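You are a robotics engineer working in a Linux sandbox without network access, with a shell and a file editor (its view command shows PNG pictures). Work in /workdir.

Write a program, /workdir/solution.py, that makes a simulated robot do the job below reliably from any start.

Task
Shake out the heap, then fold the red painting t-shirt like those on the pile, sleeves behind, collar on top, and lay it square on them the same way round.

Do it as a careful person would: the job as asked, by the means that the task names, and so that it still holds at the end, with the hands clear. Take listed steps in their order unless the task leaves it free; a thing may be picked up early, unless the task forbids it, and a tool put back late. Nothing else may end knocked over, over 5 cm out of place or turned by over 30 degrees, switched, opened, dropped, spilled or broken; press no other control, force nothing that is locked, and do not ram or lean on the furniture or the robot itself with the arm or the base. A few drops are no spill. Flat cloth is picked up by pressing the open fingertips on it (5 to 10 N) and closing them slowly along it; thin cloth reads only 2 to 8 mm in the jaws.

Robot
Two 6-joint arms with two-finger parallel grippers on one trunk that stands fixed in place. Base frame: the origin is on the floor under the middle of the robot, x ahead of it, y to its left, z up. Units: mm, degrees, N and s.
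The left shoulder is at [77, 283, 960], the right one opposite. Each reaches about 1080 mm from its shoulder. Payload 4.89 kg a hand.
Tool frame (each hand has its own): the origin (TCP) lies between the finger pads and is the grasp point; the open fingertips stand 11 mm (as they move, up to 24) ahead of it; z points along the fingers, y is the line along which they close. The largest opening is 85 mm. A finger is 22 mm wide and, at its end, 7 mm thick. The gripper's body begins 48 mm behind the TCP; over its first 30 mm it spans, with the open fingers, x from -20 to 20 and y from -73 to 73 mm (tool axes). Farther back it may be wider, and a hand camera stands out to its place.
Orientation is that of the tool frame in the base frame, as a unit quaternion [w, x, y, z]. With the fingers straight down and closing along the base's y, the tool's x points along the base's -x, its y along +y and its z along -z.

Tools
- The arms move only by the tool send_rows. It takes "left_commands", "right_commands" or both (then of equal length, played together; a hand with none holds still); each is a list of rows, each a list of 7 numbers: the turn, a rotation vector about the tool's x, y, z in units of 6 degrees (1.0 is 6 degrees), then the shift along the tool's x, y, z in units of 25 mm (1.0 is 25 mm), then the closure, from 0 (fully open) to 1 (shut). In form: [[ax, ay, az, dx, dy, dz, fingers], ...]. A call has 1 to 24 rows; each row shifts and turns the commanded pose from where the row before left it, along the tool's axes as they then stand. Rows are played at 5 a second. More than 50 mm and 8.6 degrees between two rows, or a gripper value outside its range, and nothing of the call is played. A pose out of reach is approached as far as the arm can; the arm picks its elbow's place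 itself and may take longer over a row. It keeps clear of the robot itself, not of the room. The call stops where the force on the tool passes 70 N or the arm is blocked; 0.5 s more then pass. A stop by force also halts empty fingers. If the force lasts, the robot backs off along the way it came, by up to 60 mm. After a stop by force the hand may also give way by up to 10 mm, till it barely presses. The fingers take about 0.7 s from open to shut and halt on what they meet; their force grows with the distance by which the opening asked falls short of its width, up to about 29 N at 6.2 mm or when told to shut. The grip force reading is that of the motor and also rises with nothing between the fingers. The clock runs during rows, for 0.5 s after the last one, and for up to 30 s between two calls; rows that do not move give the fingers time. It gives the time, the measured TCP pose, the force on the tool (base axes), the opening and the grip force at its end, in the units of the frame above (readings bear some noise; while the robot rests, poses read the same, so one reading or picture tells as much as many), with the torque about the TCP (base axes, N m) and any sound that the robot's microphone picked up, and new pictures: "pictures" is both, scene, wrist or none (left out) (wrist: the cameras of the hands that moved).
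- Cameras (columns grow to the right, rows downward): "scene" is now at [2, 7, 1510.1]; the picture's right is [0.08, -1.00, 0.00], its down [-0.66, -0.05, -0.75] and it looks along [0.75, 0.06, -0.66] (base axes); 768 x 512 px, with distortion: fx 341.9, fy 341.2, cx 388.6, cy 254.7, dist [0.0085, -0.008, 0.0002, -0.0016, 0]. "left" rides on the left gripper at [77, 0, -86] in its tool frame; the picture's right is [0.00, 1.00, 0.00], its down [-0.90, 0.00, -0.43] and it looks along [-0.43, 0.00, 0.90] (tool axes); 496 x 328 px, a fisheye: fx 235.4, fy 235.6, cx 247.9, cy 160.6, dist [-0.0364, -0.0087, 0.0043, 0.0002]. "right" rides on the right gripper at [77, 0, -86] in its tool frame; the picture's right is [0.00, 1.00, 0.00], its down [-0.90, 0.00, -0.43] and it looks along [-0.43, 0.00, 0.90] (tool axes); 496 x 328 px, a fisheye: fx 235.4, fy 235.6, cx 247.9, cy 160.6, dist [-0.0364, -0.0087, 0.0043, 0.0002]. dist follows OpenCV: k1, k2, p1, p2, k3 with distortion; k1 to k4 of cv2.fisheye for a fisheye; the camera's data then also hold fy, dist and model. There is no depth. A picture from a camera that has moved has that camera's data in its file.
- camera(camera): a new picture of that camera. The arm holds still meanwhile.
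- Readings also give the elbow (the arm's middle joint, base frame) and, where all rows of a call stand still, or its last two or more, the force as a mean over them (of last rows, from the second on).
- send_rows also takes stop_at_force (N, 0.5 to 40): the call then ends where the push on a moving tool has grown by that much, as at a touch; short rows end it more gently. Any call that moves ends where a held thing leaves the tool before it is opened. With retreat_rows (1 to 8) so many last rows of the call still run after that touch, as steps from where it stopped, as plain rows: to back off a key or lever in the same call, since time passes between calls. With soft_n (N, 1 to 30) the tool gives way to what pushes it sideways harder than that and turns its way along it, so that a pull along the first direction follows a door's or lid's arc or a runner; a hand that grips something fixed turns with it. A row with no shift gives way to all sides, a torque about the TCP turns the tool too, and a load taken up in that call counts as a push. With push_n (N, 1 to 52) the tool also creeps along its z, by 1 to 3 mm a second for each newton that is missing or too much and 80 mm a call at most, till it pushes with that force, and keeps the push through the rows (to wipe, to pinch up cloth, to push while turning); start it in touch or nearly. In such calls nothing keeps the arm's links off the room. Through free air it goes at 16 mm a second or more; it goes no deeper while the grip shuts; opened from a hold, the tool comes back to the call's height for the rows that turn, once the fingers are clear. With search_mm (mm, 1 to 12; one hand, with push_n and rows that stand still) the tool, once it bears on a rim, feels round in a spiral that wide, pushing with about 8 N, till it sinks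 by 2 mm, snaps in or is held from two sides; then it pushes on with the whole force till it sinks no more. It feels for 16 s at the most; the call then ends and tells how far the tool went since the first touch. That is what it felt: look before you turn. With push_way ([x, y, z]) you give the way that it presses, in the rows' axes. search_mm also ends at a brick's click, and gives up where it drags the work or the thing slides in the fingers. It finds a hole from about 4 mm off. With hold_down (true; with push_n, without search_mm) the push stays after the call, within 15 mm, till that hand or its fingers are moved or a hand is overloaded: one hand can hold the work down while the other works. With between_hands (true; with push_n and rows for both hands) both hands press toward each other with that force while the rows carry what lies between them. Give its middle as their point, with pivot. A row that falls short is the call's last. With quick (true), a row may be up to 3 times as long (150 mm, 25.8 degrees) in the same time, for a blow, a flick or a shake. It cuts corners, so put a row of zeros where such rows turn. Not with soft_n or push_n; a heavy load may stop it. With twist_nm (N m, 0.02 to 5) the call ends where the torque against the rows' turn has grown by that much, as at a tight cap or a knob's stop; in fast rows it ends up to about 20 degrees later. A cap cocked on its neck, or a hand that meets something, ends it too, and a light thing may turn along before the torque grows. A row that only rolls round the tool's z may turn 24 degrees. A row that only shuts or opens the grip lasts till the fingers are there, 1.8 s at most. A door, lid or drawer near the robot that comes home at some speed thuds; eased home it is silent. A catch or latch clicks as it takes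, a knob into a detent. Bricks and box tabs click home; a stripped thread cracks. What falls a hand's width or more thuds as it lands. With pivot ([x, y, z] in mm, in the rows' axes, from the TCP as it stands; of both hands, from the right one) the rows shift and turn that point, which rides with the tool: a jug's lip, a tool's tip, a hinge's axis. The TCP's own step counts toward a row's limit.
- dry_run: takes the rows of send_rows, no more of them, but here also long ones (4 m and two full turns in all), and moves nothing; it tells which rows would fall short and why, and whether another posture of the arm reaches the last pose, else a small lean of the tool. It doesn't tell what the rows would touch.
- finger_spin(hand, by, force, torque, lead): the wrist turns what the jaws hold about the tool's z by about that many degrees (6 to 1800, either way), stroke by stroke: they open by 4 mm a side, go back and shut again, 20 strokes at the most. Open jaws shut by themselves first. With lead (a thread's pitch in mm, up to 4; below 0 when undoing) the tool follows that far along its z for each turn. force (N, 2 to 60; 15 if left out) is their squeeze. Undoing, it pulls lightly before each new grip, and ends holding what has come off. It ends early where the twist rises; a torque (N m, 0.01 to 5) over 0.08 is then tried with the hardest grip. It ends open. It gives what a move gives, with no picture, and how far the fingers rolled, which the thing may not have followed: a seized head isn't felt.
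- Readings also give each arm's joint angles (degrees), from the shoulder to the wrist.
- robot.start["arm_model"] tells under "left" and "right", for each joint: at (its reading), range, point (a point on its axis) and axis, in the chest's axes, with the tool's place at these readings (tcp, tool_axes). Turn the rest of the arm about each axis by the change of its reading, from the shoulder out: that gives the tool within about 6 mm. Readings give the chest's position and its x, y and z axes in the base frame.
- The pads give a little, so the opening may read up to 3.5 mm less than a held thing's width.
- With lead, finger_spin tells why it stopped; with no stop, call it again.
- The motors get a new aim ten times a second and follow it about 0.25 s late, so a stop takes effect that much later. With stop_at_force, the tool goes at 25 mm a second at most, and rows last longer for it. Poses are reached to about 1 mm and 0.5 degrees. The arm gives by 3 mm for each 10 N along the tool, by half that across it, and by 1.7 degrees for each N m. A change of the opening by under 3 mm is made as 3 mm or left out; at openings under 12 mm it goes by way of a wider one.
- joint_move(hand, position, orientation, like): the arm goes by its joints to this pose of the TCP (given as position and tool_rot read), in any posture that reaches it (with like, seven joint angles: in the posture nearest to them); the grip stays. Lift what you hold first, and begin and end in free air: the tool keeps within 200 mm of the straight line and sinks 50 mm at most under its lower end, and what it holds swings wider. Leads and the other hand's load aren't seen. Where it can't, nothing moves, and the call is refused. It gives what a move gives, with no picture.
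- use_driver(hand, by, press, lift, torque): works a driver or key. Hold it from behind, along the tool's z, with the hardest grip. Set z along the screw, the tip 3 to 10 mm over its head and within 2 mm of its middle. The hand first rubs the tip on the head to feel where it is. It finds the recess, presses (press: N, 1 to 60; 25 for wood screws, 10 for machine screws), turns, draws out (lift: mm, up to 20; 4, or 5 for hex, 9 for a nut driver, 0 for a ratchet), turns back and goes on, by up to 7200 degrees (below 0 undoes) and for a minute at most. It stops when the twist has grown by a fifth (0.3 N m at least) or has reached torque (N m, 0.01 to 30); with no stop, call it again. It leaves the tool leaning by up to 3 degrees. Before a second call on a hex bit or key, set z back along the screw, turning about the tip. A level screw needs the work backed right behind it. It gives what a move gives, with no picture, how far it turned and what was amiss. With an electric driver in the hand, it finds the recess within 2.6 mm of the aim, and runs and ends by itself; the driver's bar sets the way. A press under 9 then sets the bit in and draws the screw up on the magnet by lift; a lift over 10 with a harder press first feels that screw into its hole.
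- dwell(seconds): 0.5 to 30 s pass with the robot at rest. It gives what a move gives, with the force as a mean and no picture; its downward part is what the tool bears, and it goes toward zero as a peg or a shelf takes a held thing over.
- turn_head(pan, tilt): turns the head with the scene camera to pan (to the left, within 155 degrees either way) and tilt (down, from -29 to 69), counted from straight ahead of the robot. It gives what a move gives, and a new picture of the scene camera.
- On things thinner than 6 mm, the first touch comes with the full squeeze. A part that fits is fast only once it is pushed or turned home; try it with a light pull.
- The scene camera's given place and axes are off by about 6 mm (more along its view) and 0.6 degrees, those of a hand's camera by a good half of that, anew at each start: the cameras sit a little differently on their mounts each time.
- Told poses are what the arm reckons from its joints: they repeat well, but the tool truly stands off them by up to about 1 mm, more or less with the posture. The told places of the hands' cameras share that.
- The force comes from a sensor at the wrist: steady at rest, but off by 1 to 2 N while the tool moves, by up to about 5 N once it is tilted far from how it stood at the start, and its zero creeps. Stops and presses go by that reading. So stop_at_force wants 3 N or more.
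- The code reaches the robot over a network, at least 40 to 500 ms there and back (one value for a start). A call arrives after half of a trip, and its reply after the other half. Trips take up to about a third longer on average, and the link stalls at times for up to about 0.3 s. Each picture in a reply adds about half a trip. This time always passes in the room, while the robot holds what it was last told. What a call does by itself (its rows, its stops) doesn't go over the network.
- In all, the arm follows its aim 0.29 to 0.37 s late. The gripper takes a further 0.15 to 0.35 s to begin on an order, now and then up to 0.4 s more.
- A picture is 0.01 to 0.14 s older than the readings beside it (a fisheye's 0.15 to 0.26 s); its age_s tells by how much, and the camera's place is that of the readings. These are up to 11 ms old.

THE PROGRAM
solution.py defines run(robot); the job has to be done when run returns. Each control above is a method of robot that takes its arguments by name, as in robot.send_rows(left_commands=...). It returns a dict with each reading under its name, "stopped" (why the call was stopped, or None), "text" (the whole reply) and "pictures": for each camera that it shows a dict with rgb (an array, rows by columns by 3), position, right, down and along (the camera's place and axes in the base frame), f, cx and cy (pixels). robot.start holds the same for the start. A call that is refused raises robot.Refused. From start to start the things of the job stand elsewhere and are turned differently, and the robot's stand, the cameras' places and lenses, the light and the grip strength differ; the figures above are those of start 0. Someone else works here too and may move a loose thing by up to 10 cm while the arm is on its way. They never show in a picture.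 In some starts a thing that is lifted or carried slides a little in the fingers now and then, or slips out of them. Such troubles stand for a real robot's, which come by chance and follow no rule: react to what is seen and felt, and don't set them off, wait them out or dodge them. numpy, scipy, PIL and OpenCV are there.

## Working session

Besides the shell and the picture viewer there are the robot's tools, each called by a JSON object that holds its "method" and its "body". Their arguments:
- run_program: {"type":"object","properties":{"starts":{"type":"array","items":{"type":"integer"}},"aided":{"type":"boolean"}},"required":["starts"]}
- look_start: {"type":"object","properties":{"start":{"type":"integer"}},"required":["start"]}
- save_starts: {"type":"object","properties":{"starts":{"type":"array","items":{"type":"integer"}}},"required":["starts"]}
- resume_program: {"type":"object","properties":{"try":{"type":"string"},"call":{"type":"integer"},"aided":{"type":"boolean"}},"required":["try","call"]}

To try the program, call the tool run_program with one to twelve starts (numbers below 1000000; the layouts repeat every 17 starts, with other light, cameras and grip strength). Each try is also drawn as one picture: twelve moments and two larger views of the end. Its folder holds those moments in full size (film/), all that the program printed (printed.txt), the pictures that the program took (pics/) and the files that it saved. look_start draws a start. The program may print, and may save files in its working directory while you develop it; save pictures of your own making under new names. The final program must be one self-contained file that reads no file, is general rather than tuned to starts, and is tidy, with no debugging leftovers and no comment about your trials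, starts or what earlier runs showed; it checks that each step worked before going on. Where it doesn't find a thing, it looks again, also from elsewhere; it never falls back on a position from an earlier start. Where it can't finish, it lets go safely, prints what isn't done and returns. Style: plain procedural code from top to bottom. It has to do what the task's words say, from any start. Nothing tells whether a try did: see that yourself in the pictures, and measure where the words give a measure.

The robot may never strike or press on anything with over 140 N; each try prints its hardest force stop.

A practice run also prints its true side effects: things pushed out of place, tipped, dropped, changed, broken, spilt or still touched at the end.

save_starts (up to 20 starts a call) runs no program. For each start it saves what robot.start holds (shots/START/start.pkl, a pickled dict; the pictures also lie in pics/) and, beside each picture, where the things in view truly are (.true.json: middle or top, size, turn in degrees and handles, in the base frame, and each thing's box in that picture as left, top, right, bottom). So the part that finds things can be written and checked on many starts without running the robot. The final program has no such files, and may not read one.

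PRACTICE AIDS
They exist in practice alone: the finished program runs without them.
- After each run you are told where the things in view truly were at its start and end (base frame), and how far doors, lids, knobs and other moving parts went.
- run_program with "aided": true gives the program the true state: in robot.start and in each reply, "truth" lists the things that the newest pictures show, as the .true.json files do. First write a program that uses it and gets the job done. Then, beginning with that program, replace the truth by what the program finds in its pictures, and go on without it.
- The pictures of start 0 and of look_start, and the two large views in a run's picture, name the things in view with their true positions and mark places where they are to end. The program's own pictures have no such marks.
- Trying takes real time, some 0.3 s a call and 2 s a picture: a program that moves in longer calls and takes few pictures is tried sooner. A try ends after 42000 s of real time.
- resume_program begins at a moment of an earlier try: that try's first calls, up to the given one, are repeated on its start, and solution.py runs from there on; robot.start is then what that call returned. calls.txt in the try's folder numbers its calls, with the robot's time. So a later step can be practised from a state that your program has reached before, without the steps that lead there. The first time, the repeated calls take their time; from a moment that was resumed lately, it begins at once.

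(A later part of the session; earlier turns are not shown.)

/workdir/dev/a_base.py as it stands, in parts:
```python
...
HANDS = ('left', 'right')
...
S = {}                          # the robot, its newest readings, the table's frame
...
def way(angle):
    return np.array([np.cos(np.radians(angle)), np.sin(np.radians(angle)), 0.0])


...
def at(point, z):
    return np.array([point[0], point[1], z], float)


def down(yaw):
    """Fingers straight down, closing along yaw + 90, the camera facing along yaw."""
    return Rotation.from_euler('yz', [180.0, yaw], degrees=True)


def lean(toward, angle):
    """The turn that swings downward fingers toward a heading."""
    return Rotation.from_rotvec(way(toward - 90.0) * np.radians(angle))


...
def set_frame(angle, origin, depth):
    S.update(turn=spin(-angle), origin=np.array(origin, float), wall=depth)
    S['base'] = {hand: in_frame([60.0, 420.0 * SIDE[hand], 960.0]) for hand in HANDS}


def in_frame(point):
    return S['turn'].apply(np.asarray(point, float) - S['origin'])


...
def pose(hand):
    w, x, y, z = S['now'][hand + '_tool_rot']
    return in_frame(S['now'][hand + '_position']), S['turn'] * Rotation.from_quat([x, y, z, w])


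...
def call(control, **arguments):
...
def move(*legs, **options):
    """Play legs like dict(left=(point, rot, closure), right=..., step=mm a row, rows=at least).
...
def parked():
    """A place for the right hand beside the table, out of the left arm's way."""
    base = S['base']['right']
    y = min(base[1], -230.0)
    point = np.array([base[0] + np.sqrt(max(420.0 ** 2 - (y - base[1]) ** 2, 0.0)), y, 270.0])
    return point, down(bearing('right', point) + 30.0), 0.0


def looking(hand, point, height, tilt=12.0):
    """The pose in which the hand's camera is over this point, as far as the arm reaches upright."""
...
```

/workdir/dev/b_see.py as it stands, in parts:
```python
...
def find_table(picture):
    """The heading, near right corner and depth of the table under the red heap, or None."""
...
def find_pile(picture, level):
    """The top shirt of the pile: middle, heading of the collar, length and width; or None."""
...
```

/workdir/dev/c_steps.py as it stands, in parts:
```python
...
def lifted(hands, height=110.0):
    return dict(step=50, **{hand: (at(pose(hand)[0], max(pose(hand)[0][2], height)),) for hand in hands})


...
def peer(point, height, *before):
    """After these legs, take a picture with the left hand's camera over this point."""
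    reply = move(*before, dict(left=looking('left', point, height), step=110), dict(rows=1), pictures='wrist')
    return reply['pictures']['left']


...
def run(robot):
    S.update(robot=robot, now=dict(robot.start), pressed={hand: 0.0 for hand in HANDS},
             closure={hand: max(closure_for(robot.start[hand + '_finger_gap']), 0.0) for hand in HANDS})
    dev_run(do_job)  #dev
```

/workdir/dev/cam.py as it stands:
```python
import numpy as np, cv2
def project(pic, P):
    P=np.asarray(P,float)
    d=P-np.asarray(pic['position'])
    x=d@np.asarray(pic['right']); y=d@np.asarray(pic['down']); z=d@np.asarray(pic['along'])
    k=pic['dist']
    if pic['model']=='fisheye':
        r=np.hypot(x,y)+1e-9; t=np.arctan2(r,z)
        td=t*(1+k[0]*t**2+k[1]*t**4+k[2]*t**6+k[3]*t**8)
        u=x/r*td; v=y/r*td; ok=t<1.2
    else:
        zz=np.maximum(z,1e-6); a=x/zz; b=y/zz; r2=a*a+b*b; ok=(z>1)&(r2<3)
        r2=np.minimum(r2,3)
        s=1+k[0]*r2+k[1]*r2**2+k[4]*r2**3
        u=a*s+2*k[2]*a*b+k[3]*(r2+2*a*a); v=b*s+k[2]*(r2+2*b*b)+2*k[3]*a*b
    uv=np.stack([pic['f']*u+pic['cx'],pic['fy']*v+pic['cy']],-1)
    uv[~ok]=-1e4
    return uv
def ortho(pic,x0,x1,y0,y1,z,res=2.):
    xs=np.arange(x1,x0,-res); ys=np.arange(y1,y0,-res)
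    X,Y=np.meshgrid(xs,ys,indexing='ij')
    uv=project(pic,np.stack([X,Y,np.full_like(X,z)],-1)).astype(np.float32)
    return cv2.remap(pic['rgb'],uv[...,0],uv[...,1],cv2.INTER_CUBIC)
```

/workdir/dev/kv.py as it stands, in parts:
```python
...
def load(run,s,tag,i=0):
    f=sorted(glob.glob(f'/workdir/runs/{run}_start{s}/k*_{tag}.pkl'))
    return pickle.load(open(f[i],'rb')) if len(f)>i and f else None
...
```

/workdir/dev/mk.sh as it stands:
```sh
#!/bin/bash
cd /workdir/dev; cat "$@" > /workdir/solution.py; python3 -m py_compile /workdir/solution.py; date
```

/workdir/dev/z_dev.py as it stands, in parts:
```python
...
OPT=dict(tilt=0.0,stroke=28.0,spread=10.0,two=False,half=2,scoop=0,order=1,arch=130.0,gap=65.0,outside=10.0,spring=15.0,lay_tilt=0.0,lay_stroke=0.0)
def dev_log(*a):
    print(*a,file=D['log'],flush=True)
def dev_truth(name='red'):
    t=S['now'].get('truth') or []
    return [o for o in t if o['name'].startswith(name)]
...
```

```bash
cd /workdir/runs; for s in 17 19 23 24 25 26 28 30 35 38 39 48; do echo == $s $(grep -E "^pile \[" 008_start$s/log.txt | tail -1) $(grep "pile truth" 008_start$s/log.txt); done; ls /workdir/runs; ls /workdir/runs/008_start17 /workdir/runs/008_start17/film | grep -v pkl | tr '\n' ' '
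```

```text
== 17 pile [213. 736. 0.] 6.0 [226. 206.] [0.043, 0.022, 0.013, 0.017] 0.95 pile truth [218. 736. 33.] 8.0 pile truth [230. 747. 12.] 6.0
== 19 pile [201. 728. 0.] 5.0 [225. 204.] [0.047, 0.023, 0.016, 0.02] 0.95
== 23 pile [183. 629. 0.] 7.0 [223. 205.] [0.044, 0.025, 0.015, 0.018] 0.93 pile truth [188. 628. 33.] 12.249999999999993 pile truth [199. 641. 12.] 9.249999999999993
== 24 pile [201. 732. 0.] -4.0 [220. 200.] [0.044, 0.021, 0.013, 0.019] 0.95 pile truth [203. 729. 33.] -0.75 pile truth [212. 731. 12.] -3.75
== 25 pile [208. 747. 0.] 7.0 [229. 205.] [0.045, 0.021, 0.013, 0.018] 0.94
== 26 pile [179. 685. 0.] -21.0 [225. 205.] [0.045, 0.021, 0.012, 0.017] 0.95 pile truth [180. 685. 33.] -17.75 pile truth [190. 686. 12.] -20.75
== 28 pile [208. 654. 0.] -27.0 [225. 204.] [0.041, 0.02, 0.012, 0.017] 0.95
== 30 pile [211. 674. 0.] -8.0 [227. 206.] [0.044, 0.024, 0.014, 0.017] 0.95
== 35 pile [213. 733. 0.] 14.0 [228. 204.] [0.045, 0.023, 0.015, 0.017] 0.95 pile truth [219. 734. 33.] 14.0 pile truth [229. 747. 12.] 11.0
== 38 pile [161. 670. 0.] 0.0 [228. 206.] [0.046, 0.025, 0.014, 0.018] 0.95 pile truth [158. 672. 33.] 2.75 pile truth [168. 678. 12.] 0.75
== 39 pile [231. 756. 0.] 28.0 [227. 203.] [0.045, 0.021, 0.015, 0.018] 0.94 pile truth [231. 762. 33.] 26.5 pile truth [238. 770. 12.] 24.5
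== 48 pile [171. 643. 0.] 3.0 [223. 202.] [0.046, 0.024, 0.014, 0.02] 0.95 pile truth [175. 647. 33.] 5.0 pile truth [187. 655. 12.] 3.0
002_start9
003_start0
004_start1
004_start12
004_start14
004_start16
004_start4
004_start5
004_start7
004_start8
005_start14
006_start4
007_start1
007_start12
007_start14
007_start16
007_start18
007_start21
007_start22
007_start29
007_start31
007_start33
007_start4
007_start5
008_start17
008_start19
008_start23
008_start24
008_start25
008_start26
008_start28
008_start30
008_start35
008_start38
008_start39
008_start48
/workdir/runs/008_start17: calls.txt film film.png log.txt pics printed.txt solution.py  /workdir/runs/008_start17/film: 00_0s.png 01_12s.png 02_30s.png 03_46s.png 04_60s.png 05_79s.png 06_91s.png 07_108s.png 08_128s.png 09_147s.png 10_188s.png 11_201s.png 
```

```bash
cd /workdir/dev; cp a_base.py a_base_008.py; cp c_steps.py c_steps_008.py; cp b_see.py b_see_008.py; cat > e4.py <<'EOF'
def arc(middle, angle, side, size, turn, count=12):
    poses=[(middle,angle)]
    for i in range(count):
        m,a=poses[-1]; poses.append((m-side*way(a+turn/count/2+90)*size/count,a+turn/count))
    return poses
def push(poses, side, half, tilt, step):
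    def hold(m,a,back,z):
        rot=lean(a-90*side,tilt)*down(a+90*side)
        return (at(m+way(a+90)*side*(half+back),z+3+11*np.sin(np.radians(tilt)))-rot.apply([0,0,11.]),rot,0.0)
    move(lifted(['left'],150),dict(left=hold(*poses[0],40,130),step=110),dict(left=hold(*poses[0],40,25),step=45),dict(left=hold(*poses[0],35,0),step=15),dict(left=hold(*poses[0],10,0),step=13),pictures='both')
    move(*[dict(left=hold(m,a,10,0),step=step) for m,a in poses],pictures='both')
    return peer(poses[-1][0],400.,dict(left=hold(*poses[-1],35,15),step=25),dict(left=hold(*poses[-1],45,130),step=60))
def tr():
    for o in dev_truth('folded'): dev_log('   pile truth',in_frame(o['centre']).round(),o['yaw']+90+np.degrees(S['turn'].as_rotvec()[2]),o.get('size'))
def job():
    picture = S['now']['pictures']['scene']
    set_frame(0.0, [0.0, 0.0, 0.0], 1e4)
    table = find_table(picture); set_frame(table[0],at(table[1],738.),table[2])
    lower = dict(step=70, **{hand: (pose(hand)[0] - [30.0, 0.0, 55.0],) for hand in HANDS})
    move(lower, dict(left=looking('left', [220.0, 650.0], 400.0), right=parked(), step=110))
    pile = find_pile(peer(np.array([220.0, 680, 0.0]), 400.0), 36.0); tr()
    poses=arc(pile['middle'],pile['angle'],1,OPT['size'],OPT['turn'])
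    dev_log('plan',poses[-1])
    p2=find_pile(push(poses,1,117,OPT['pt'],OPT['ps']),36.); tr()
    poses=arc(p2['middle'],p2['angle'],-1,OPT['size'],-OPT['turn'])
    dev_log('plan',poses[-1])
    p3=find_pile(push(poses,-1,103,OPT['pt'],OPT['ps']),36.); tr()
    if OPT.get('feel'):
        move(dict(left=(at(p3['middle'],100.),down(-90.),1.0),step=70))
        call('send_rows',left_commands=[[0,0,0,0,0,0,1]]*2,push_n=4.0,pictures='none')
        dev_log('felt',pose('left')[0][2]-24.3)
        move(lifted(['left'],200))
def do_job(): job()
VARIANTS={30:dict(size=300,turn=-20,pt=35,ps=30),39:dict(size=200,turn=-45,pt=35,ps=30,feel=1),28:dict(size=260,turn=20,pt=35,ps=20),17:dict(size=200,turn=0,pt=20,ps=45,feel=1)}
EOF
./mk.sh a_base.py b_see.py c_steps.py z_dev.py e4.py
```

```text
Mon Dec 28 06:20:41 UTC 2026
```

{"method": "run_program", "body": {"starts": [30,39,28,17], "aided": true}}

```text
start 30: the program ran to its end; ended at 24 s after 8 calls; force stops 0; side effects: ts pile was pushed out of place; picture: runs/009_start30/film.png
truly, at the start (base frame, mm): red painting t-shirt middle [818.0, 285.0, 775.0], its own corners (two of the hem, then the upper outer ends) [[761.0, 254.0, 741.0], [806.0, 307.0, 741.0], [924.0, 287.0, 741.0], [846.0, 249.0, 741.0]], the middle of its top edge [836.0, 265.0, 816.0], 17% lying open
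truly, at the end (base frame, mm): red painting t-shirt middle [818.0, 285.0, 775.0], its own corners (two of the hem, then the upper outer ends) [[761.0, 254.0, 741.0], [806.0, 307.0, 741.0], [924.0, 287.0, 741.0], [846.0, 249.0, 741.0]], the middle of its top edge [836.0, 265.0, 816.0], 17% lying open; folded painting t-shirt middle [638.0, 865.0, 771.0], turned -85.0 degrees; folded painting t-shirt middle [654.0, 869.0, 750.0], turned -86.0 degrees

start 39: the program ran to its end; ended at 31 s after 11 calls; force stops 0; side effects: none; picture: runs/009_start39/film.png
truly, at the start (base frame, mm): red painting t-shirt middle [626.0, -24.0, 775.0], its own corners (two of the hem, then the upper outer ends) [[574.0, -63.0, 741.0], [612.0, -4.0, 741.0], [731.0, -8.0, 741.0], [660.0, -55.0, 741.0]], the middle of its top edge [647.0, -41.0, 816.0], 17% lying open
truly, at the end (base frame, mm): red painting t-shirt middle [626.0, -24.0, 775.0], its own corners (two of the hem, then the upper outer ends) [[574.0, -63.0, 741.0], [612.0, -4.0, 741.0], [731.0, -8.0, 741.0], [660.0, -55.0, 741.0]], the middle of its top edge [647.0, -41.0, 816.0], 17% lying open; folded painting t-shirt middle [484.0, 569.0, 771.0], turned -73.0 degrees; folded painting t-shirt middle [495.0, 572.0, 750.0], turned -76.0 degrees

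start 28: the program ran to its end; ended at 29 s after 11 calls; force stops 0; side effects: none; picture: runs/009_start28/film.png
truly, at the start (base frame, mm): red painting t-shirt middle [704.0, 278.0, 775.0], its own corners (two of the hem, then the upper outer ends) [[653.0, 238.0, 741.0], [689.0, 297.0, 741.0], [808.0, 296.0, 741.0], [738.0, 247.0, 741.0]], the middle of its top edge [725.0, 261.0, 816.0], 17% lying open
truly, at the end (base frame, mm): red painting t-shirt middle [704.0, 278.0, 775.0], its own corners (two of the hem, then the upper outer ends) [[653.0, 238.0, 741.0], [689.0, 297.0, 741.0], [808.0, 296.0, 741.0], [738.0, 247.0, 741.0]], the middle of its top edge [725.0, 261.0, 816.0], 17% lying open; folded painting t-shirt middle [575.0, 777.0, 771.0], turned -122.0 degrees; folded painting t-shirt middle [576.0, 765.0, 750.0], turned -123.0 degrees
start <run_path>.Trouble: a move was stopped: stopped in row 3 (left hand): the held thing left the tool; the commanded pose is now the measured one

start 17: the program ran to its end; ended at 30 s after 11 calls; force stops 0; side effects: none; picture: runs/009_start17/film.png
truly, at the start (base frame, mm): red painting t-shirt middle [788.0, 73.0, 775.0], its own corners (two of the hem, then the upper outer ends) [[729.0, 46.0, 741.0], [778.0, 96.0, 741.0], [894.0, 68.0, 741.0], [814.0, 36.0, 741.0]], the middle of its top edge [805.0, 52.0, 816.0], 17% lying open
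truly, at the end (base frame, mm): red painting t-shirt middle [788.0, 73.0, 775.0], its own corners (two of the hem, then the upper outer ends) [[729.0, 46.0, 741.0], [778.0, 96.0, 741.0], [894.0, 68.0, 741.0], [814.0, 36.0, 741.0]], the middle of its top edge [805.0, 52.0, 816.0], 17% lying open; folded painting t-shirt middle [657.0, 647.0, 771.0], turned -93.0 degrees; folded painting t-shirt middle [666.0, 641.0, 750.0], turned -95.0 degrees
```

```bash
cd /workdir/runs; for s in 30 39 28 17; do echo == $s; grep -E "^pile|pile truth|plan|felt|^#" 009_start$s/log.txt | sed -E 's/ r:.*F\[[^]]*\]//' | cut -c1-130; done; cd ../dev; python3 kv.py 009 4 400 start.1:scene,start.2:scene,start.4:scene,start.5:scene 30 39
```

```text
== 30
#1 start send6 real 7 sim 2.0 l:[220, 593, 300] g85.2 f0.0 F[0, 0, 0]  
#2 start send2 real 12 sim 3.2 l:[220, 622, 300] g85.2 f0.1 F[0, 0, -1]  
pile [212. 675.   0.] -10.0 [225. 207.] [0.042, 0.023, 0.014, 0.017] 0.93
   pile truth [215. 674.  33.] -5.0 [215.0, 244.0, 21.0]
   pile truth [225. 673.  12.] -8.0 [215.0, 244.0, 21.0]
plan (array([109.88143811, 394.69283002,   0.        ]), np.float64(-30.000000000000007))
#3 start send16 real 28 sim 7.4 l:[235, 810, 22] g86.4 f0.4 F[0, 2, 5]  
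#4 start send15 real 48 sim 11.4 l:[181, 516, 27] g84.0 f0.1 F[4, 10, 24]  
#5 start send12 real 58 sim 14.7 l:[109, 331, 291] g85.2 f0.0 F[0, 1, -1]  
pile [115. 405.   0.] -19.0 [224. 203.] [0.042, 0.02, 0.014, 0.019] 0.93
   pile truth [118. 408.  33.] -20.0 [215.0, 244.0, 21.0]
   pile truth [134. 418.  12.] -20.0 [215.0, 244.0, 21.0]
plan (array([161.30906506, 699.65456233,   0.        ]), np.float64(0.9999999999999996))
#6 start send10 real 64 sim 17.6 l:[76, 292, 18] g85.2 f0.0 F[0, 0, -2]  
#7 start send13 real 79 sim 21.2 l:[164, 580, 19] g85.2 f0.6 F[0, 0, 1]  
#8 start send7 real 86 sim 23.5 l:[159, 642, 299] g85.2 f0.1 F[0, 0, 0]  
pile [149. 695.   0.] 2.0 [225. 205.] [0.04, 0.023, 0.016, 0.018] 0.94
   pile truth [152. 696.  33.] 5.0 [215.0, 244.0, 21.0]
   pile truth [168. 700.  12.] 4.0 [215.0, 244.0, 21.0]
== 39
#1 start send6 real 4 sim 2.1 l:[220, 593, 299] g85.3 f0.0 F[0, 0, 0]  
#2 start send2 real 7 sim 3.5 l:[220, 623, 301] g85.3 f0.0 F[0, 0, 0]  
pile [229. 756.   0.] 22.0 [224. 199.] [0.043, 0.024, 0.014, 0.017] 0.92
   pile truth [231. 761.  33.] 26.5 [215.0, 244.0, 21.0]
   pile truth [238. 770.  12.] 24.5 [215.0, 244.0, 21.0]
plan (array([227.64738395, 560.76185541,   0.        ]), np.float64(-23.0))
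#3 start send18 real 17 sim 8.2 l:[179, 880, 18] g85.3 f0.1 F[0, 1, -1]  
#4 start send13 real 34 sim 12.3 l:[281, 684, 21] g86.7 f1.2 F[1, 5, 5]  
#5 start send13 real 49 sim 16.1 l:[227, 502, 298] g85.3 f0.0 F[0, 0, 0]  
pile [219. 581.   0.] -29.0 [223. 206.] [0.041, 0.023, 0.015, 0.016] 0.93
   pile truth [221. 583.  33.] -23.5 [215.0, 244.0, 21.0]
   pile truth [229. 584.  12.] -26.5 [215.0, 244.0, 21.0]
plan (array([240.94068968, 774.4138195 ,   0.        ]), np.float64(16.0))
#6 start send10 real 61 sim 19.2 l:[161, 476, 18] g85.3 f0.0 F[-1, 0, 0]  
#7 start send13 real 77 sim 23.1 l:[275, 659, 21] g85.5 f0.1 F[1, -4, 8]  
#8 start send7 real 84 sim 25.6 l:[242, 720, 298] g85.3 f0.1 F[0, 0, 0]  
pile [240. 765.   0.] 22.0 [230. 202.] [0.044, 0.02, 0.014, 0.019] 0.92
   pile truth [240. 771.  33.] 17.5 [215.0, 244.0, 21.0]
   pile truth [251. 774.  12.] 14.5 [215.0, 244.0, 21.0]
#9 start send3 real 89 sim 28.0 l:[239, 765, 100] g0.0 f20.0 F[0, 0, 0]  
#10 start send2P real 92 sim 29.4 l:[239, 766, 98] g0.0 f20.1 F[0, 0, 0]  
felt 73.30000000000003
#11 start send3 real 95 sim 31.0 l:[239, 766, 200] g0.0 f20.7 F[0, 0, 0]  
== 28
#1 start send6 real 4 sim 2.1 l:[220, 593, 299] g85.3 f0.1 F[0, 0, 0]  
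#2 start send2 real 7 sim 3.2 l:[220, 622, 300] g85.3 f0.1 F[0, 0, 0]  
pile [208. 654.   0.] -28.0 [224. 205.] [0.041, 0.019, 0.013, 0.017] 0.95
   pile truth [209. 655.  33.] -25.25 [215.0, 244.0, 21.0]
   pile truth [219. 660.  12.] -28.25 [215.0, 244.0, 21.0]
plan (array([127.87585242, 408.38515649,   0.        ]), np.float64(-7.999999999999994))
#3 start send16 real 16 sim 7.3 l:[270, 772, 18] g85.3 f0.1 F[0, -2, 0]  
#4 start send1 real 18 sim 8.4 l:[270, 772, 18] g85.3 f0.1 F[0, -2, 0]  
#5 start send24 real 43 sim 13.9 l:[146, 540, 21] g85.3 f0.3 F[0, 1, 3]  
#6 start send14 real 58 sim 17.6 l:[128, 350, 299] g85.3 f0.0 F[0, 0, 0]  
pile [123. 424.   0.] -14.0 [224. 205.] [0.041, 0.022, 0.012, 0.015] 0.94
   pile truth [124. 425.  33.] -10.25 [215.0, 244.0, 21.0]
   pile truth [134. 417.  12.] -13.25 [215.0, 244.0, 21.0]
plan (array([228.62084449, 659.97930655,   0.        ]), np.float64(-34.00000000000001))
#7 start send10 real 64 sim 20.4 l:[94, 308, 19] g85.3 f0.1 F[0, 0, 0]  
#8 start send1 real 66 sim 21.5 l:[94, 307, 18] g85.3 f0.0 F[0, 1, 0]  
#9 start send24 real 93 sim 27.0 l:[160, 559, 26] g87.6 f3.0 F[-4, -7, 14]  
#10 start send6 real 98 sim 28.5 l:[147, 536, 116] g85.3 f0.0 F[0, 1, -1] STOP stopped in row 3 (left hand): the held thing left t
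#11 fail came0 real 99 sim 28.5 l:[147, 536, 116] g85.3 f0.0 F[0, 1, -1]  taken
== 17
#1 start send6 real 4 sim 2.2 l:[220, 593, 299] g85.1 f0.1 F[1, -1, -1]  
#2 start send2 real 7 sim 3.6 l:[220, 623, 301] g85.1 f0.1 F[0, -1, -1]  
pile [213. 738.   0.] 0.0 [228. 210.] [0.044, 0.024, 0.015, 0.015] 0.9
   pile truth [218. 736.  33.] 8.0 [215.0, 244.0, 21.0]
   pile truth [230. 747.  12.] 6.0 [215.0, 244.0, 21.0]
plan (array([213., 538.,   0.]), np.float64(0.0))
#3 start send17 real 16 sim 8.0 l:[214, 869, 17] g85.1 f0.0 F[1, 1, 2]  
#4 start send13 real 31 sim 11.8 l:[213, 668, 17] g85.1 f0.0 F[1, 2, 1]  
#5 start send14 real 40 sim 15.7 l:[212, 481, 300] g85.1 f0.0 F[0, 0, -1]  
pile [197. 549.   0.] -5.0 [224. 204.] [0.041, 0.021, 0.014, 0.016] 0.94
   pile truth [202. 549.  33.] -2.0 [215.0, 244.0, 21.0]
   pile truth [211. 548.  12.] -5.0 [215.0, 244.0, 21.0]
plan (array([214.40666579, 748.6717216 ,   0.        ]), np.float64(-5.0))
#6 start send10 real 48 sim 18.7 l:[186, 433, 16] g85.1 f0.1 F[0, -1, -2]  
#7 start send13 real 62 sim 22.4 l:[205, 632, 21] g86.6 f0.0 F[-1, -7, 8]  
#8 start send7 real 69 sim 24.9 l:[216, 693, 296] g85.1 f0.0 F[0, -1, -1]  
pile [213. 746.   0.] -1.0 [227. 202.] [0.045, 0.021, 0.013, 0.018] 0.94
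   pile truth [217. 746.  33.] -3.0 [215.0, 244.0, 21.0]
   pile truth [226. 740.  12.] -5.0 [215.0, 244.0, 21.0]
#9 start send3 real 74 sim 27.2 l:[213, 746, 100] g0.0 f16.0 F[1, 0, 0]  
#10 start send2P real 77 sim 28.5 l:[213, 746, 97] g0.0 f15.9 F[0, 0, 0]  
felt 72.80000000000003
#11 start send3 real 81 sim 30.0 l:[213, 745, 200] g0.0 f16.2 F[0, 0, 0]  
```

View /tmp/m.png

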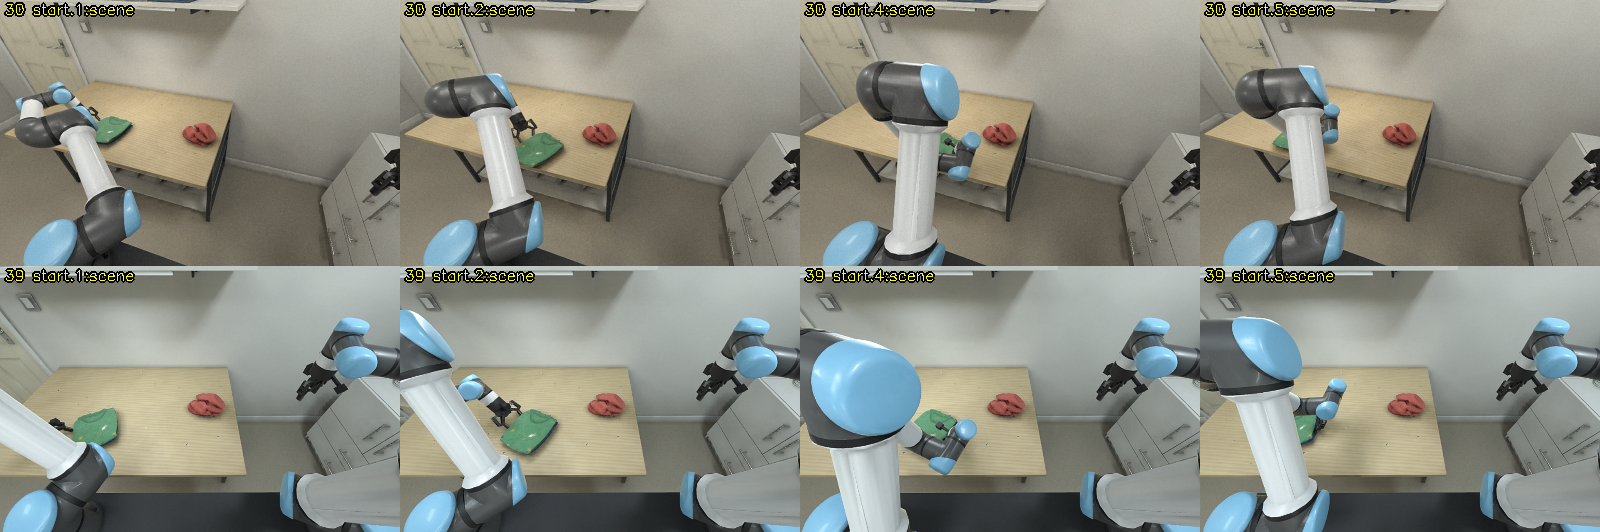

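```bash
cd /workdir/runs; sed -n '/^#19 /,/^#26 /p' 008_start30/log.txt | cut -c1-170; python3 - <<'EOF'
import pickle,glob
import subprocess
print(subprocess.run("grep -h '^#52' 008_start25/log.txt | cut -c100-",shell=True,capture_output=True,text=True).stdout)
EOF
grep -h "out of reach" 008_start*/log.txt | wc -l; sed -n 52p 008_start25/calls.txt | cut -c1-300; cd /workdir; python3 - <<'EOF'
import json,glob,numpy as np
L={0:(-1,[440,-80]),1:(-1,[286,-31]),2:(-46,[261,39]),3:(-45,[248,43]),4:(-1,[247,-90]),5:(1,[255,-205]),6:(-45,[177,-168]),7:(0,[350,-80]),8:(0,[200,-50]),9:(0,[242,-420]),10:(0,[437,-88]),11:(0,[337,108]),12:(0,[240,-82]),13:(0,[493,173]),14:(0,[254,-141]),15:(0,[339,-105]),16:(0,[213,-40])}
for n in (3,10,12,15,16):
    t=[o for f in glob.glob(f'shots/{n}/pics/*.true.json') for o in json.load(open(f))['things'] if o['name'].startswith('folded')]
    if t:
        o=max(t,key=lambda o:o['centre'][2]); a=np.radians(L[n][0]); d=np.array(o['centre'][:2])-L[n][1]
        print(n,round(d@[np.cos(a),np.sin(a)]),round(d@[-np.sin(a),np.cos(a)]),o['yaw']+90-L[n][0])
    else: print(n,None)
EOF
grep -h "folded" runs/007_start{29,12,16,33}/printed.txt | head -3 | cut -c1-200
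```

```text
#19 diag send8 real 1517 sim 51.4 l:[207, 295, 308] g85.2 f0.2 F[0, 0, 0] r:[178, -8, 308] g85.2 f0.0 F[0, 0, 0]  
   T [[304, 17, 5], [338, 364, 14], [99, 418, 10], [5, -6, -63]] neck [96, 220, 8] open 0.67 top 45.0
hem [347. 375.   0.] [308.  23.   0.] 354 1.03
spots 8
pose left [332. 357.] aside, lean (0.0, 0)
pose right [297.  45.] aside, lean (0.0, 18)
#20 diag send4 real 1545 sim 53.1 l:[332, 357, 137] g45.2 f0.1 F[0, 0, 1] r:[292, 4, 134] g45.2 f0.2 F[0, 0, 0]  
   T [[304, 17, 5], [338, 364, 14], [99, 418, 10], [3, -6, -63]] neck [96, 220, 8] open 0.67 top 45.0
shift -10.0 -12.0 0.022
shift -2.0 -2.0 0.012
#21 diag send4 real 1566 sim 54.9 l:[321, 345, 28] g45.2 f0.1 F[0, 0, 0] r:[294, 37, 30] g45.2 f0.1 F[0, 0, 0]  
#22 diag send1P real 1642 sim 57.1 l:[322, 345, 29] g3.2 f31.8 F[-1, -1, 6] r:[294, 37, 30] g45.2 f0.1 F[0, -1, 0]  
#23 diag send1P real 1720 sim 59.1 l:[322, 345, 29] g3.2 f31.7 F[0, -1, 6] r:[294, 37, 30] g3.2 f32.1 F[-2, 0, 7]  
#24 flat send22 real 1928 sim 64.4 l:[34, 409, 36] g2.8 f32.1 F[1, -1, 2] r:[34, 99, 35] g3.2 f31.8 F[2, 1, 3]  
#25 flat send7 real 2115 sim 67.7 l:[267, 393, 308] g84.8 f0.0 F[0, 0, 0] r:[163, 9, 308] g85.2 f0.0 F[0, 0, 0]  
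   T [[60, 243, 16], [310, 440, 31], [393, 407, 40], [377, 97, 37]] neck [317, 261, 4] open 0.51 top 44.0
spots 0 area 101524.0
shape flat [ 82. 181.] 18.0 len 335 
     L [78, 81, 88, 94, 99, 104, 114, 154, 187, 211, 220, 223, 212, 199, 189, 196] 
     R [-36, -91, -106, -115, -123, -132, -139, -164, -179, -191, -213, -223, -212, -199, -135, -74]
hem [142. 114.   0.] [217. 452.   0.] 346 0.8
pose left [225. 430.] aside, lean (0.0, 0)
pose right [159. 131.] aside, lean (0.0, 6)
#26 flat send3 real 2120 sim 69.2 l:[225, 430, 138] g44.8 f0.2 F[0, 0, 0] r:[157, 117, 138] g45.2 f0.0 F[0, 0, 0]  
f0.0 F[0, -1, 1]  left hand out of reach, approached as far as the arm can: row 3 (row 3: the arm would meet the robot's body; short by 5.0 mm and 0.0 degrees)

2
52 160.0 s send_rows
3 None
10 205 651 -18.0
12 None
15 None
16 None
```

```bash
cd /workdir/dev; wc -l *.py mk.sh; cat mk.sh; cat a_base.py
```

```text
   292 a_base.py
   292 a_base_008.py
   226 b_see.py
   226 b_see_008.py
   394 c_steps.py
   394 c_steps_008.py
    23 cam.py
    36 chain.py
    22 chain2.py
    12 e1.py
    43 e2.py
    10 e2b.py
   113 e3.py
    34 e4.py
   104 fake.py
    21 kin.py
    27 kv.py
    55 lib0.py
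   136 lib1.py
    19 mont.py
    37 ov.py
    10 t_e3.py
    15 t_h.py
     7 t_kin.py
    18 t_p.py
    18 t_p2.py
    18 t_see.py
    14 t_shelf.py
    12 t_tab.py
    13 v.py
    40 vis.py
    54 z_dev.py
     2 mk.sh
  2737 total
#!/bin/bash
cd /workdir/dev; cat "$@" > /workdir/solution.py; python3 -m py_compile /workdir/solution.py; date
"""Shake out the red t-shirt, fold it like those on the pile and lay it on them.

Plans are made in the table's frame: the origin is the near right corner of its
top, x runs to the wall, y to the left and z up. Millimetres and degrees.
"""
import cv2
import numpy as np
from scipy.spatial.transform import Rotation, Slerp

HANDS = ('left', 'right')
SIDE = {'left': 1, 'right': -1}
UP = np.array([0.0, 0.0, 1.0])
USUAL_TABLE_HEIGHT = 740.0      # first guess; the top is then felt with a finger
SHELF = (455.0, -15.0, 612.0)   # the arms keep out of the room beyond, left of and above this
CELL = 2.0                      # size of a cell in views from above
GRID_X = np.arange(-130.0, 800.0, CELL)
GRID_Y = np.arange(-160.0, 1300.0, CELL)

S = {}                          # the robot, its newest readings, the table's frame


class Trouble(Exception):
    """A step did not work."""


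# ---------------------------------------------------------------- geometry

def way(angle):
    return np.array([np.cos(np.radians(angle)), np.sin(np.radians(angle)), 0.0])


def heading(vector):
    return float(np.degrees(np.arctan2(vector[1], vector[0])))


def wrap(angle):
    return (angle + 180.0) % 360.0 - 180.0


def length(vector):
    return float(np.linalg.norm(vector))


def unit(vector):
    return vector / (length(vector) + 1e-9)


def at(point, z):
    return np.array([point[0], point[1], z], float)


def down(yaw):
    """Fingers straight down, closing along yaw + 90, the camera facing along yaw."""
    return Rotation.from_euler('yz', [180.0, yaw], degrees=True)


def lean(toward, angle):
    """The turn that swings downward fingers toward a heading."""
    return Rotation.from_rotvec(way(toward - 90.0) * np.radians(angle))


def spin(angle):
    return Rotation.from_euler('z', angle, degrees=True)


def set_frame(angle, origin, depth):
    S.update(turn=spin(-angle), origin=np.array(origin, float), wall=depth)
    S['base'] = {hand: in_frame([60.0, 420.0 * SIDE[hand], 960.0]) for hand in HANDS}


def in_frame(point):
    return S['turn'].apply(np.asarray(point, float) - S['origin'])


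# ---------------------------------------------------------------- the arms

def pose(hand):
    w, x, y, z = S['now'][hand + '_tool_rot']
    return in_frame(S['now'][hand + '_position']), S['turn'] * Rotation.from_quat([x, y, z, w])


def split(rot):
    """An orientation as a lean from upright and a yaw."""
    fingers = rot.apply([0, 0, 1])
    tilt = lean(heading(fingers), np.degrees(np.arccos(np.clip(-fingers[2], -1.0, 1.0))))
    return tilt, heading((tilt.inv() * rot).apply([0, 1, 0])) - 90.0


def yaw_of(hand):
    return split(pose(hand)[1])[1]


def easy_yaw(hand, point):
    """The yaw at which the wrist is in the middle of its range."""
    return bearing(hand, point) + SIDE[hand] * np.degrees(np.arcsin(134.0 / max(distance(hand, point), 200.0)))


def bearing(hand, point):
    return heading(point - S['base'][hand])


def distance(hand, point):
    return length((point - S['base'][hand])[:2])


def finger_length(gap):
    """How far the fingertips stand ahead of the TCP at this opening."""
    return 11.0 + 0.935 * (np.sqrt(57.15 ** 2 - (gap / 2 - 4.9) ** 2) - 43.0)


def arm_balls(hand, point, rot):
    """Balls (x, y, z, radius) that hold the arm in this pose; None if it is out of reach."""
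    base, axes = S['base'][hand], rot.as_matrix()
    wrist = point - 242.0 * axes[:, 2] - base
    out = np.hypot(wrist[0], wrist[1])
    if out < 150.0:
        return None
    ahead = way(heading(wrist) + SIDE[hand] * np.degrees(np.arcsin(134.0 / out)))
    across = np.array([-ahead[1], ahead[0], 0.0])
    knuckle = wrist - 100.0 * unit(np.cross(axes[:, 2], across))
    r, z = knuckle @ ahead, knuckle[2]
    bend = (r * r + z * z - 425.0 ** 2 - 392.0 ** 2) / (2 * 425.0 * 392.0)
    if bend > np.cos(np.radians(20.0)):
        return None
    rise = np.arctan2(r, z) - np.arctan2(392.0 * np.sqrt(max(1 - bend ** 2, 0.0)), 425.0 + 392.0 * bend)
    elbow = 425.0 * (ahead * np.sin(rise) + UP * np.cos(rise))
    end = ahead * r + UP * z
    tool = point - base
    balls = [(elbow, 70), (elbow - SIDE[hand] * 138.0 * across, 75), (elbow * 0.67 + end * 0.33, 50),
             (elbow * 0.33 + end * 0.67, 50), (end, 65), (knuckle, 65), (wrist, 68),
             (tool - 165.0 * axes[:, 2], 45), (tool - 90.0 * axes[:, 2], 55), (tool + axes @ [77, 0, -100], 35)]
    return np.array([[*(base + centre), radius] for centre, radius in balls])


def lean_to_reach(hand, point, rot):
    for angle in range(0, 75, 3):
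        if arm_balls(hand, point, lean(bearing(hand, point), angle) * rot) is not None:
            return angle
    raise Trouble('a place is out of reach of the %s arm' % hand)


def clear_of_shelf(hand, point, rot):
    """The nearest place to this one at which the arm stays off the shelf and the wall."""
    for _ in range(40):
        balls = arm_balls(hand, point, rot)
        if balls is None:
            break
        inside = balls[:, :3] - SHELF
        room = np.linalg.norm(np.minimum(inside, 0.0), axis=1) - balls[:, 3]
        worst = np.argmin(room)
        if np.max(balls[:, 0] + balls[:, 3]) > S['wall'] - 10.0:
            point = point - [8.0, 0.0, 0.0]
        elif room[worst] < 8.0:
            point = point - ([8.0, 0.0, 0.0] if inside[worst, 0] < inside[worst, 2] else [0.0, 0.0, 8.0])
        else:
            break
    return point


def handy_yaw(hand, point, closing):
    """Of the yaws that close along this heading, the one that suits the wrist best."""
    middle = easy_yaw(hand, point)
    now = middle + wrap(yaw_of(hand) - middle)
    yaws = [middle + wrap(closing + side - middle) for side in (90.0, -90.0)]
    return min(yaws, key=lambda yaw: abs(yaw - now) + 0.3 * abs(yaw - middle) + 999 * (abs(yaw - middle) > 135))


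def call(control, **arguments):
    try:
        reply = getattr(S['robot'], control)(**arguments)
    except S['robot'].Refused as refusal:
        raise Trouble('the robot refused a move: %s' % refusal)
    S['now'].update(reply)
    dev_reply(control, arguments, reply)  #dev
    return reply


def between(hand, first, second, count):
    """Evenly spaced poses after the first up to the second; the wrist turns within its range."""
    (tilt, yaw), (last_tilt, last_yaw) = split(first[1]), split(second[1])
    easy, last_easy = easy_yaw(hand, first[0]), easy_yaw(hand, second[0])
    turn = wrap(last_yaw - last_easy) - wrap(yaw - easy) + wrap(last_easy - easy)
    tilts = Slerp([0, 1], Rotation.concatenate([tilt, last_tilt]))
    return [(first[0] + (second[0] - first[0]) * t, tilts(t) * down(yaw + turn * t), second[2])
            for t in np.arange(1, count + 1) / count]


def rows_needed(hand, first, second, step, turn):
    third = between(hand, first, second, 3)[0][1]
    return int(np.ceil(max(length(second[0] - first[0]) / step,
                           3 * np.degrees((first[1].inv() * third).magnitude()) / turn, 1e-3)))


def commanded(hand):
    """The pose that the next rows start from; a pinch leaves it a little deeper than measured."""
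    point, rot = pose(hand)
    return point + rot.apply([0, 0, S['pressed'][hand]]), rot, S['closure'][hand]


def move(*legs, **options):
    """Play legs like dict(left=(point, rot, closure), right=..., step=mm a row, rows=at least).

    What a leg leaves out stays as it is. A tool leans outward where its arm would fall short.
    """
    hands = [hand for hand in HANDS if any(hand in leg for leg in legs)]
    paths = {hand: [commanded(hand)] for hand in hands}
    for leg in legs:
        goals = {}
        for hand in hands:
            given = tuple(leg.get(hand, ())) + (None,) * 3
            goals[hand] = tuple(old if new is None else new for old, new in zip(paths[hand][-1], given))
        step = leg.get('step', 45.0)
        turn = leg.get('turn', np.clip(step / 5.0, 8.0, 24.0))
        count = max([leg.get('rows', 1)] + [rows_needed(hand, paths[hand][-1], goals[hand], step, turn) for hand in hands])
        for hand in hands:
            paths[hand] += between(hand, paths[hand][-1], goals[hand], count)
    for hand, path in paths.items():
        need = np.array([lean_to_reach(hand, point, rot) for point, rot, _ in path[1:]])
        index = np.arange(len(need))
        need = np.max(need - 6 * abs(index[:, None] - index), axis=1)
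        for i, (point, rot, closure) in enumerate(path[1:]):
            rot = lean(bearing(hand, point), need[i]) * rot
            path[i + 1] = (clear_of_shelf(hand, point, rot), rot, closure)
            dev_guard(hand, point, path[i + 1][0], need[i])  #dev
    return play(paths, **options)


def play(paths, pictures='none', **options):
    """Send the paths; the last 24 rows go in one call, so that a swing keeps its timing."""
    steps = {hand: path[:1] for hand, path in paths.items()}
    for i in range(1, len(next(iter(paths.values())))):
        count = max(rows_needed(hand, path[i - 1], path[i], 149.0, 25.3) for hand, path in paths.items())
        for hand, path in paths.items():
            steps[hand] += between(hand, path[i - 1], path[i], count)
    total = len(next(iter(steps.values())))
    first = 1
    for last in sorted(range(total, 1, -24)):
        rows = {}
        for hand in steps:
            poses = [commanded(hand)] + steps[hand][first:last]
            rows[hand + '_commands'] = [
                [*map(float, np.degrees((old[1].inv() * new[1]).as_rotvec()) / 6.0),
                 *map(float, old[1].inv().apply(new[0] - old[0]) / 25.0), float(new[2])]
                for old, new in zip(poses, poses[1:])]
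            S['pressed'][hand], S['closure'][hand] = 0.0, poses[-1][2]
        if any(length(row[:3]) > 1.42 or length(row[3:6]) > 1.99 for each in rows.values() for row in each):
            options['quick'] = True
        reply = call('send_rows', pictures=pictures if last == total else 'none', **rows, **options)
        if 'stop_at_force' in options:
            return reply
        if reply['stopped']:
            raise Trouble('a move was stopped: %s' % reply['stopped'])
        if any(length(pose(hand)[0] - steps[hand][last - 1][0]) > 20.0 for hand in steps):
            raise Trouble('an arm fell short')
        first = last
    return reply


def closure_for(gap):
    return 1.0 - gap / 85.0


def parked():
    """A place for the right hand beside the table, out of the left arm's way."""
    base = S['base']['right']
    y = min(base[1], -230.0)
    point = np.array([base[0] + np.sqrt(max(420.0 ** 2 - (y - base[1]) ** 2, 0.0)), y, 270.0])
    return point, down(bearing('right', point) + 30.0), 0.0


def looking(hand, point, height, tilt=12.0):
    """The pose in which the hand's camera is over this point, as far as the arm reaches upright."""
    rot = lean(90.0 * SIDE[hand], tilt) * down(-90.0 * SIDE[hand])
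    place = at(point, height) - rot.apply([77, 0, -86])
    outward = way(bearing(hand, place))
    place += outward * max(330.0 - distance(hand, place), 0.0)
    while arm_balls(hand, place, rot) is None and distance(hand, place) > 500.0:
        place -= outward * 10.0
    return place, rot, 0.0


def feel_height(point, guess):
    """The height of what lies at this point, felt with the shut left hand."""
    rot = down(-90.0)
    move(dict(left=(at(point, guess + 150.0), rot, 1.0), step=110), dict(left=(at(point, guess + 50.0),), step=40))
    reply = move(dict(left=(at(point, guess - 5.0),), step=5), stop_at_force=4.0)
    reply['stopped'] = True  #dev
    if not reply['stopped']:
        raise Trouble('felt nothing under the hand')
    return pose('left')[0][2] - finger_length(0.0)
```

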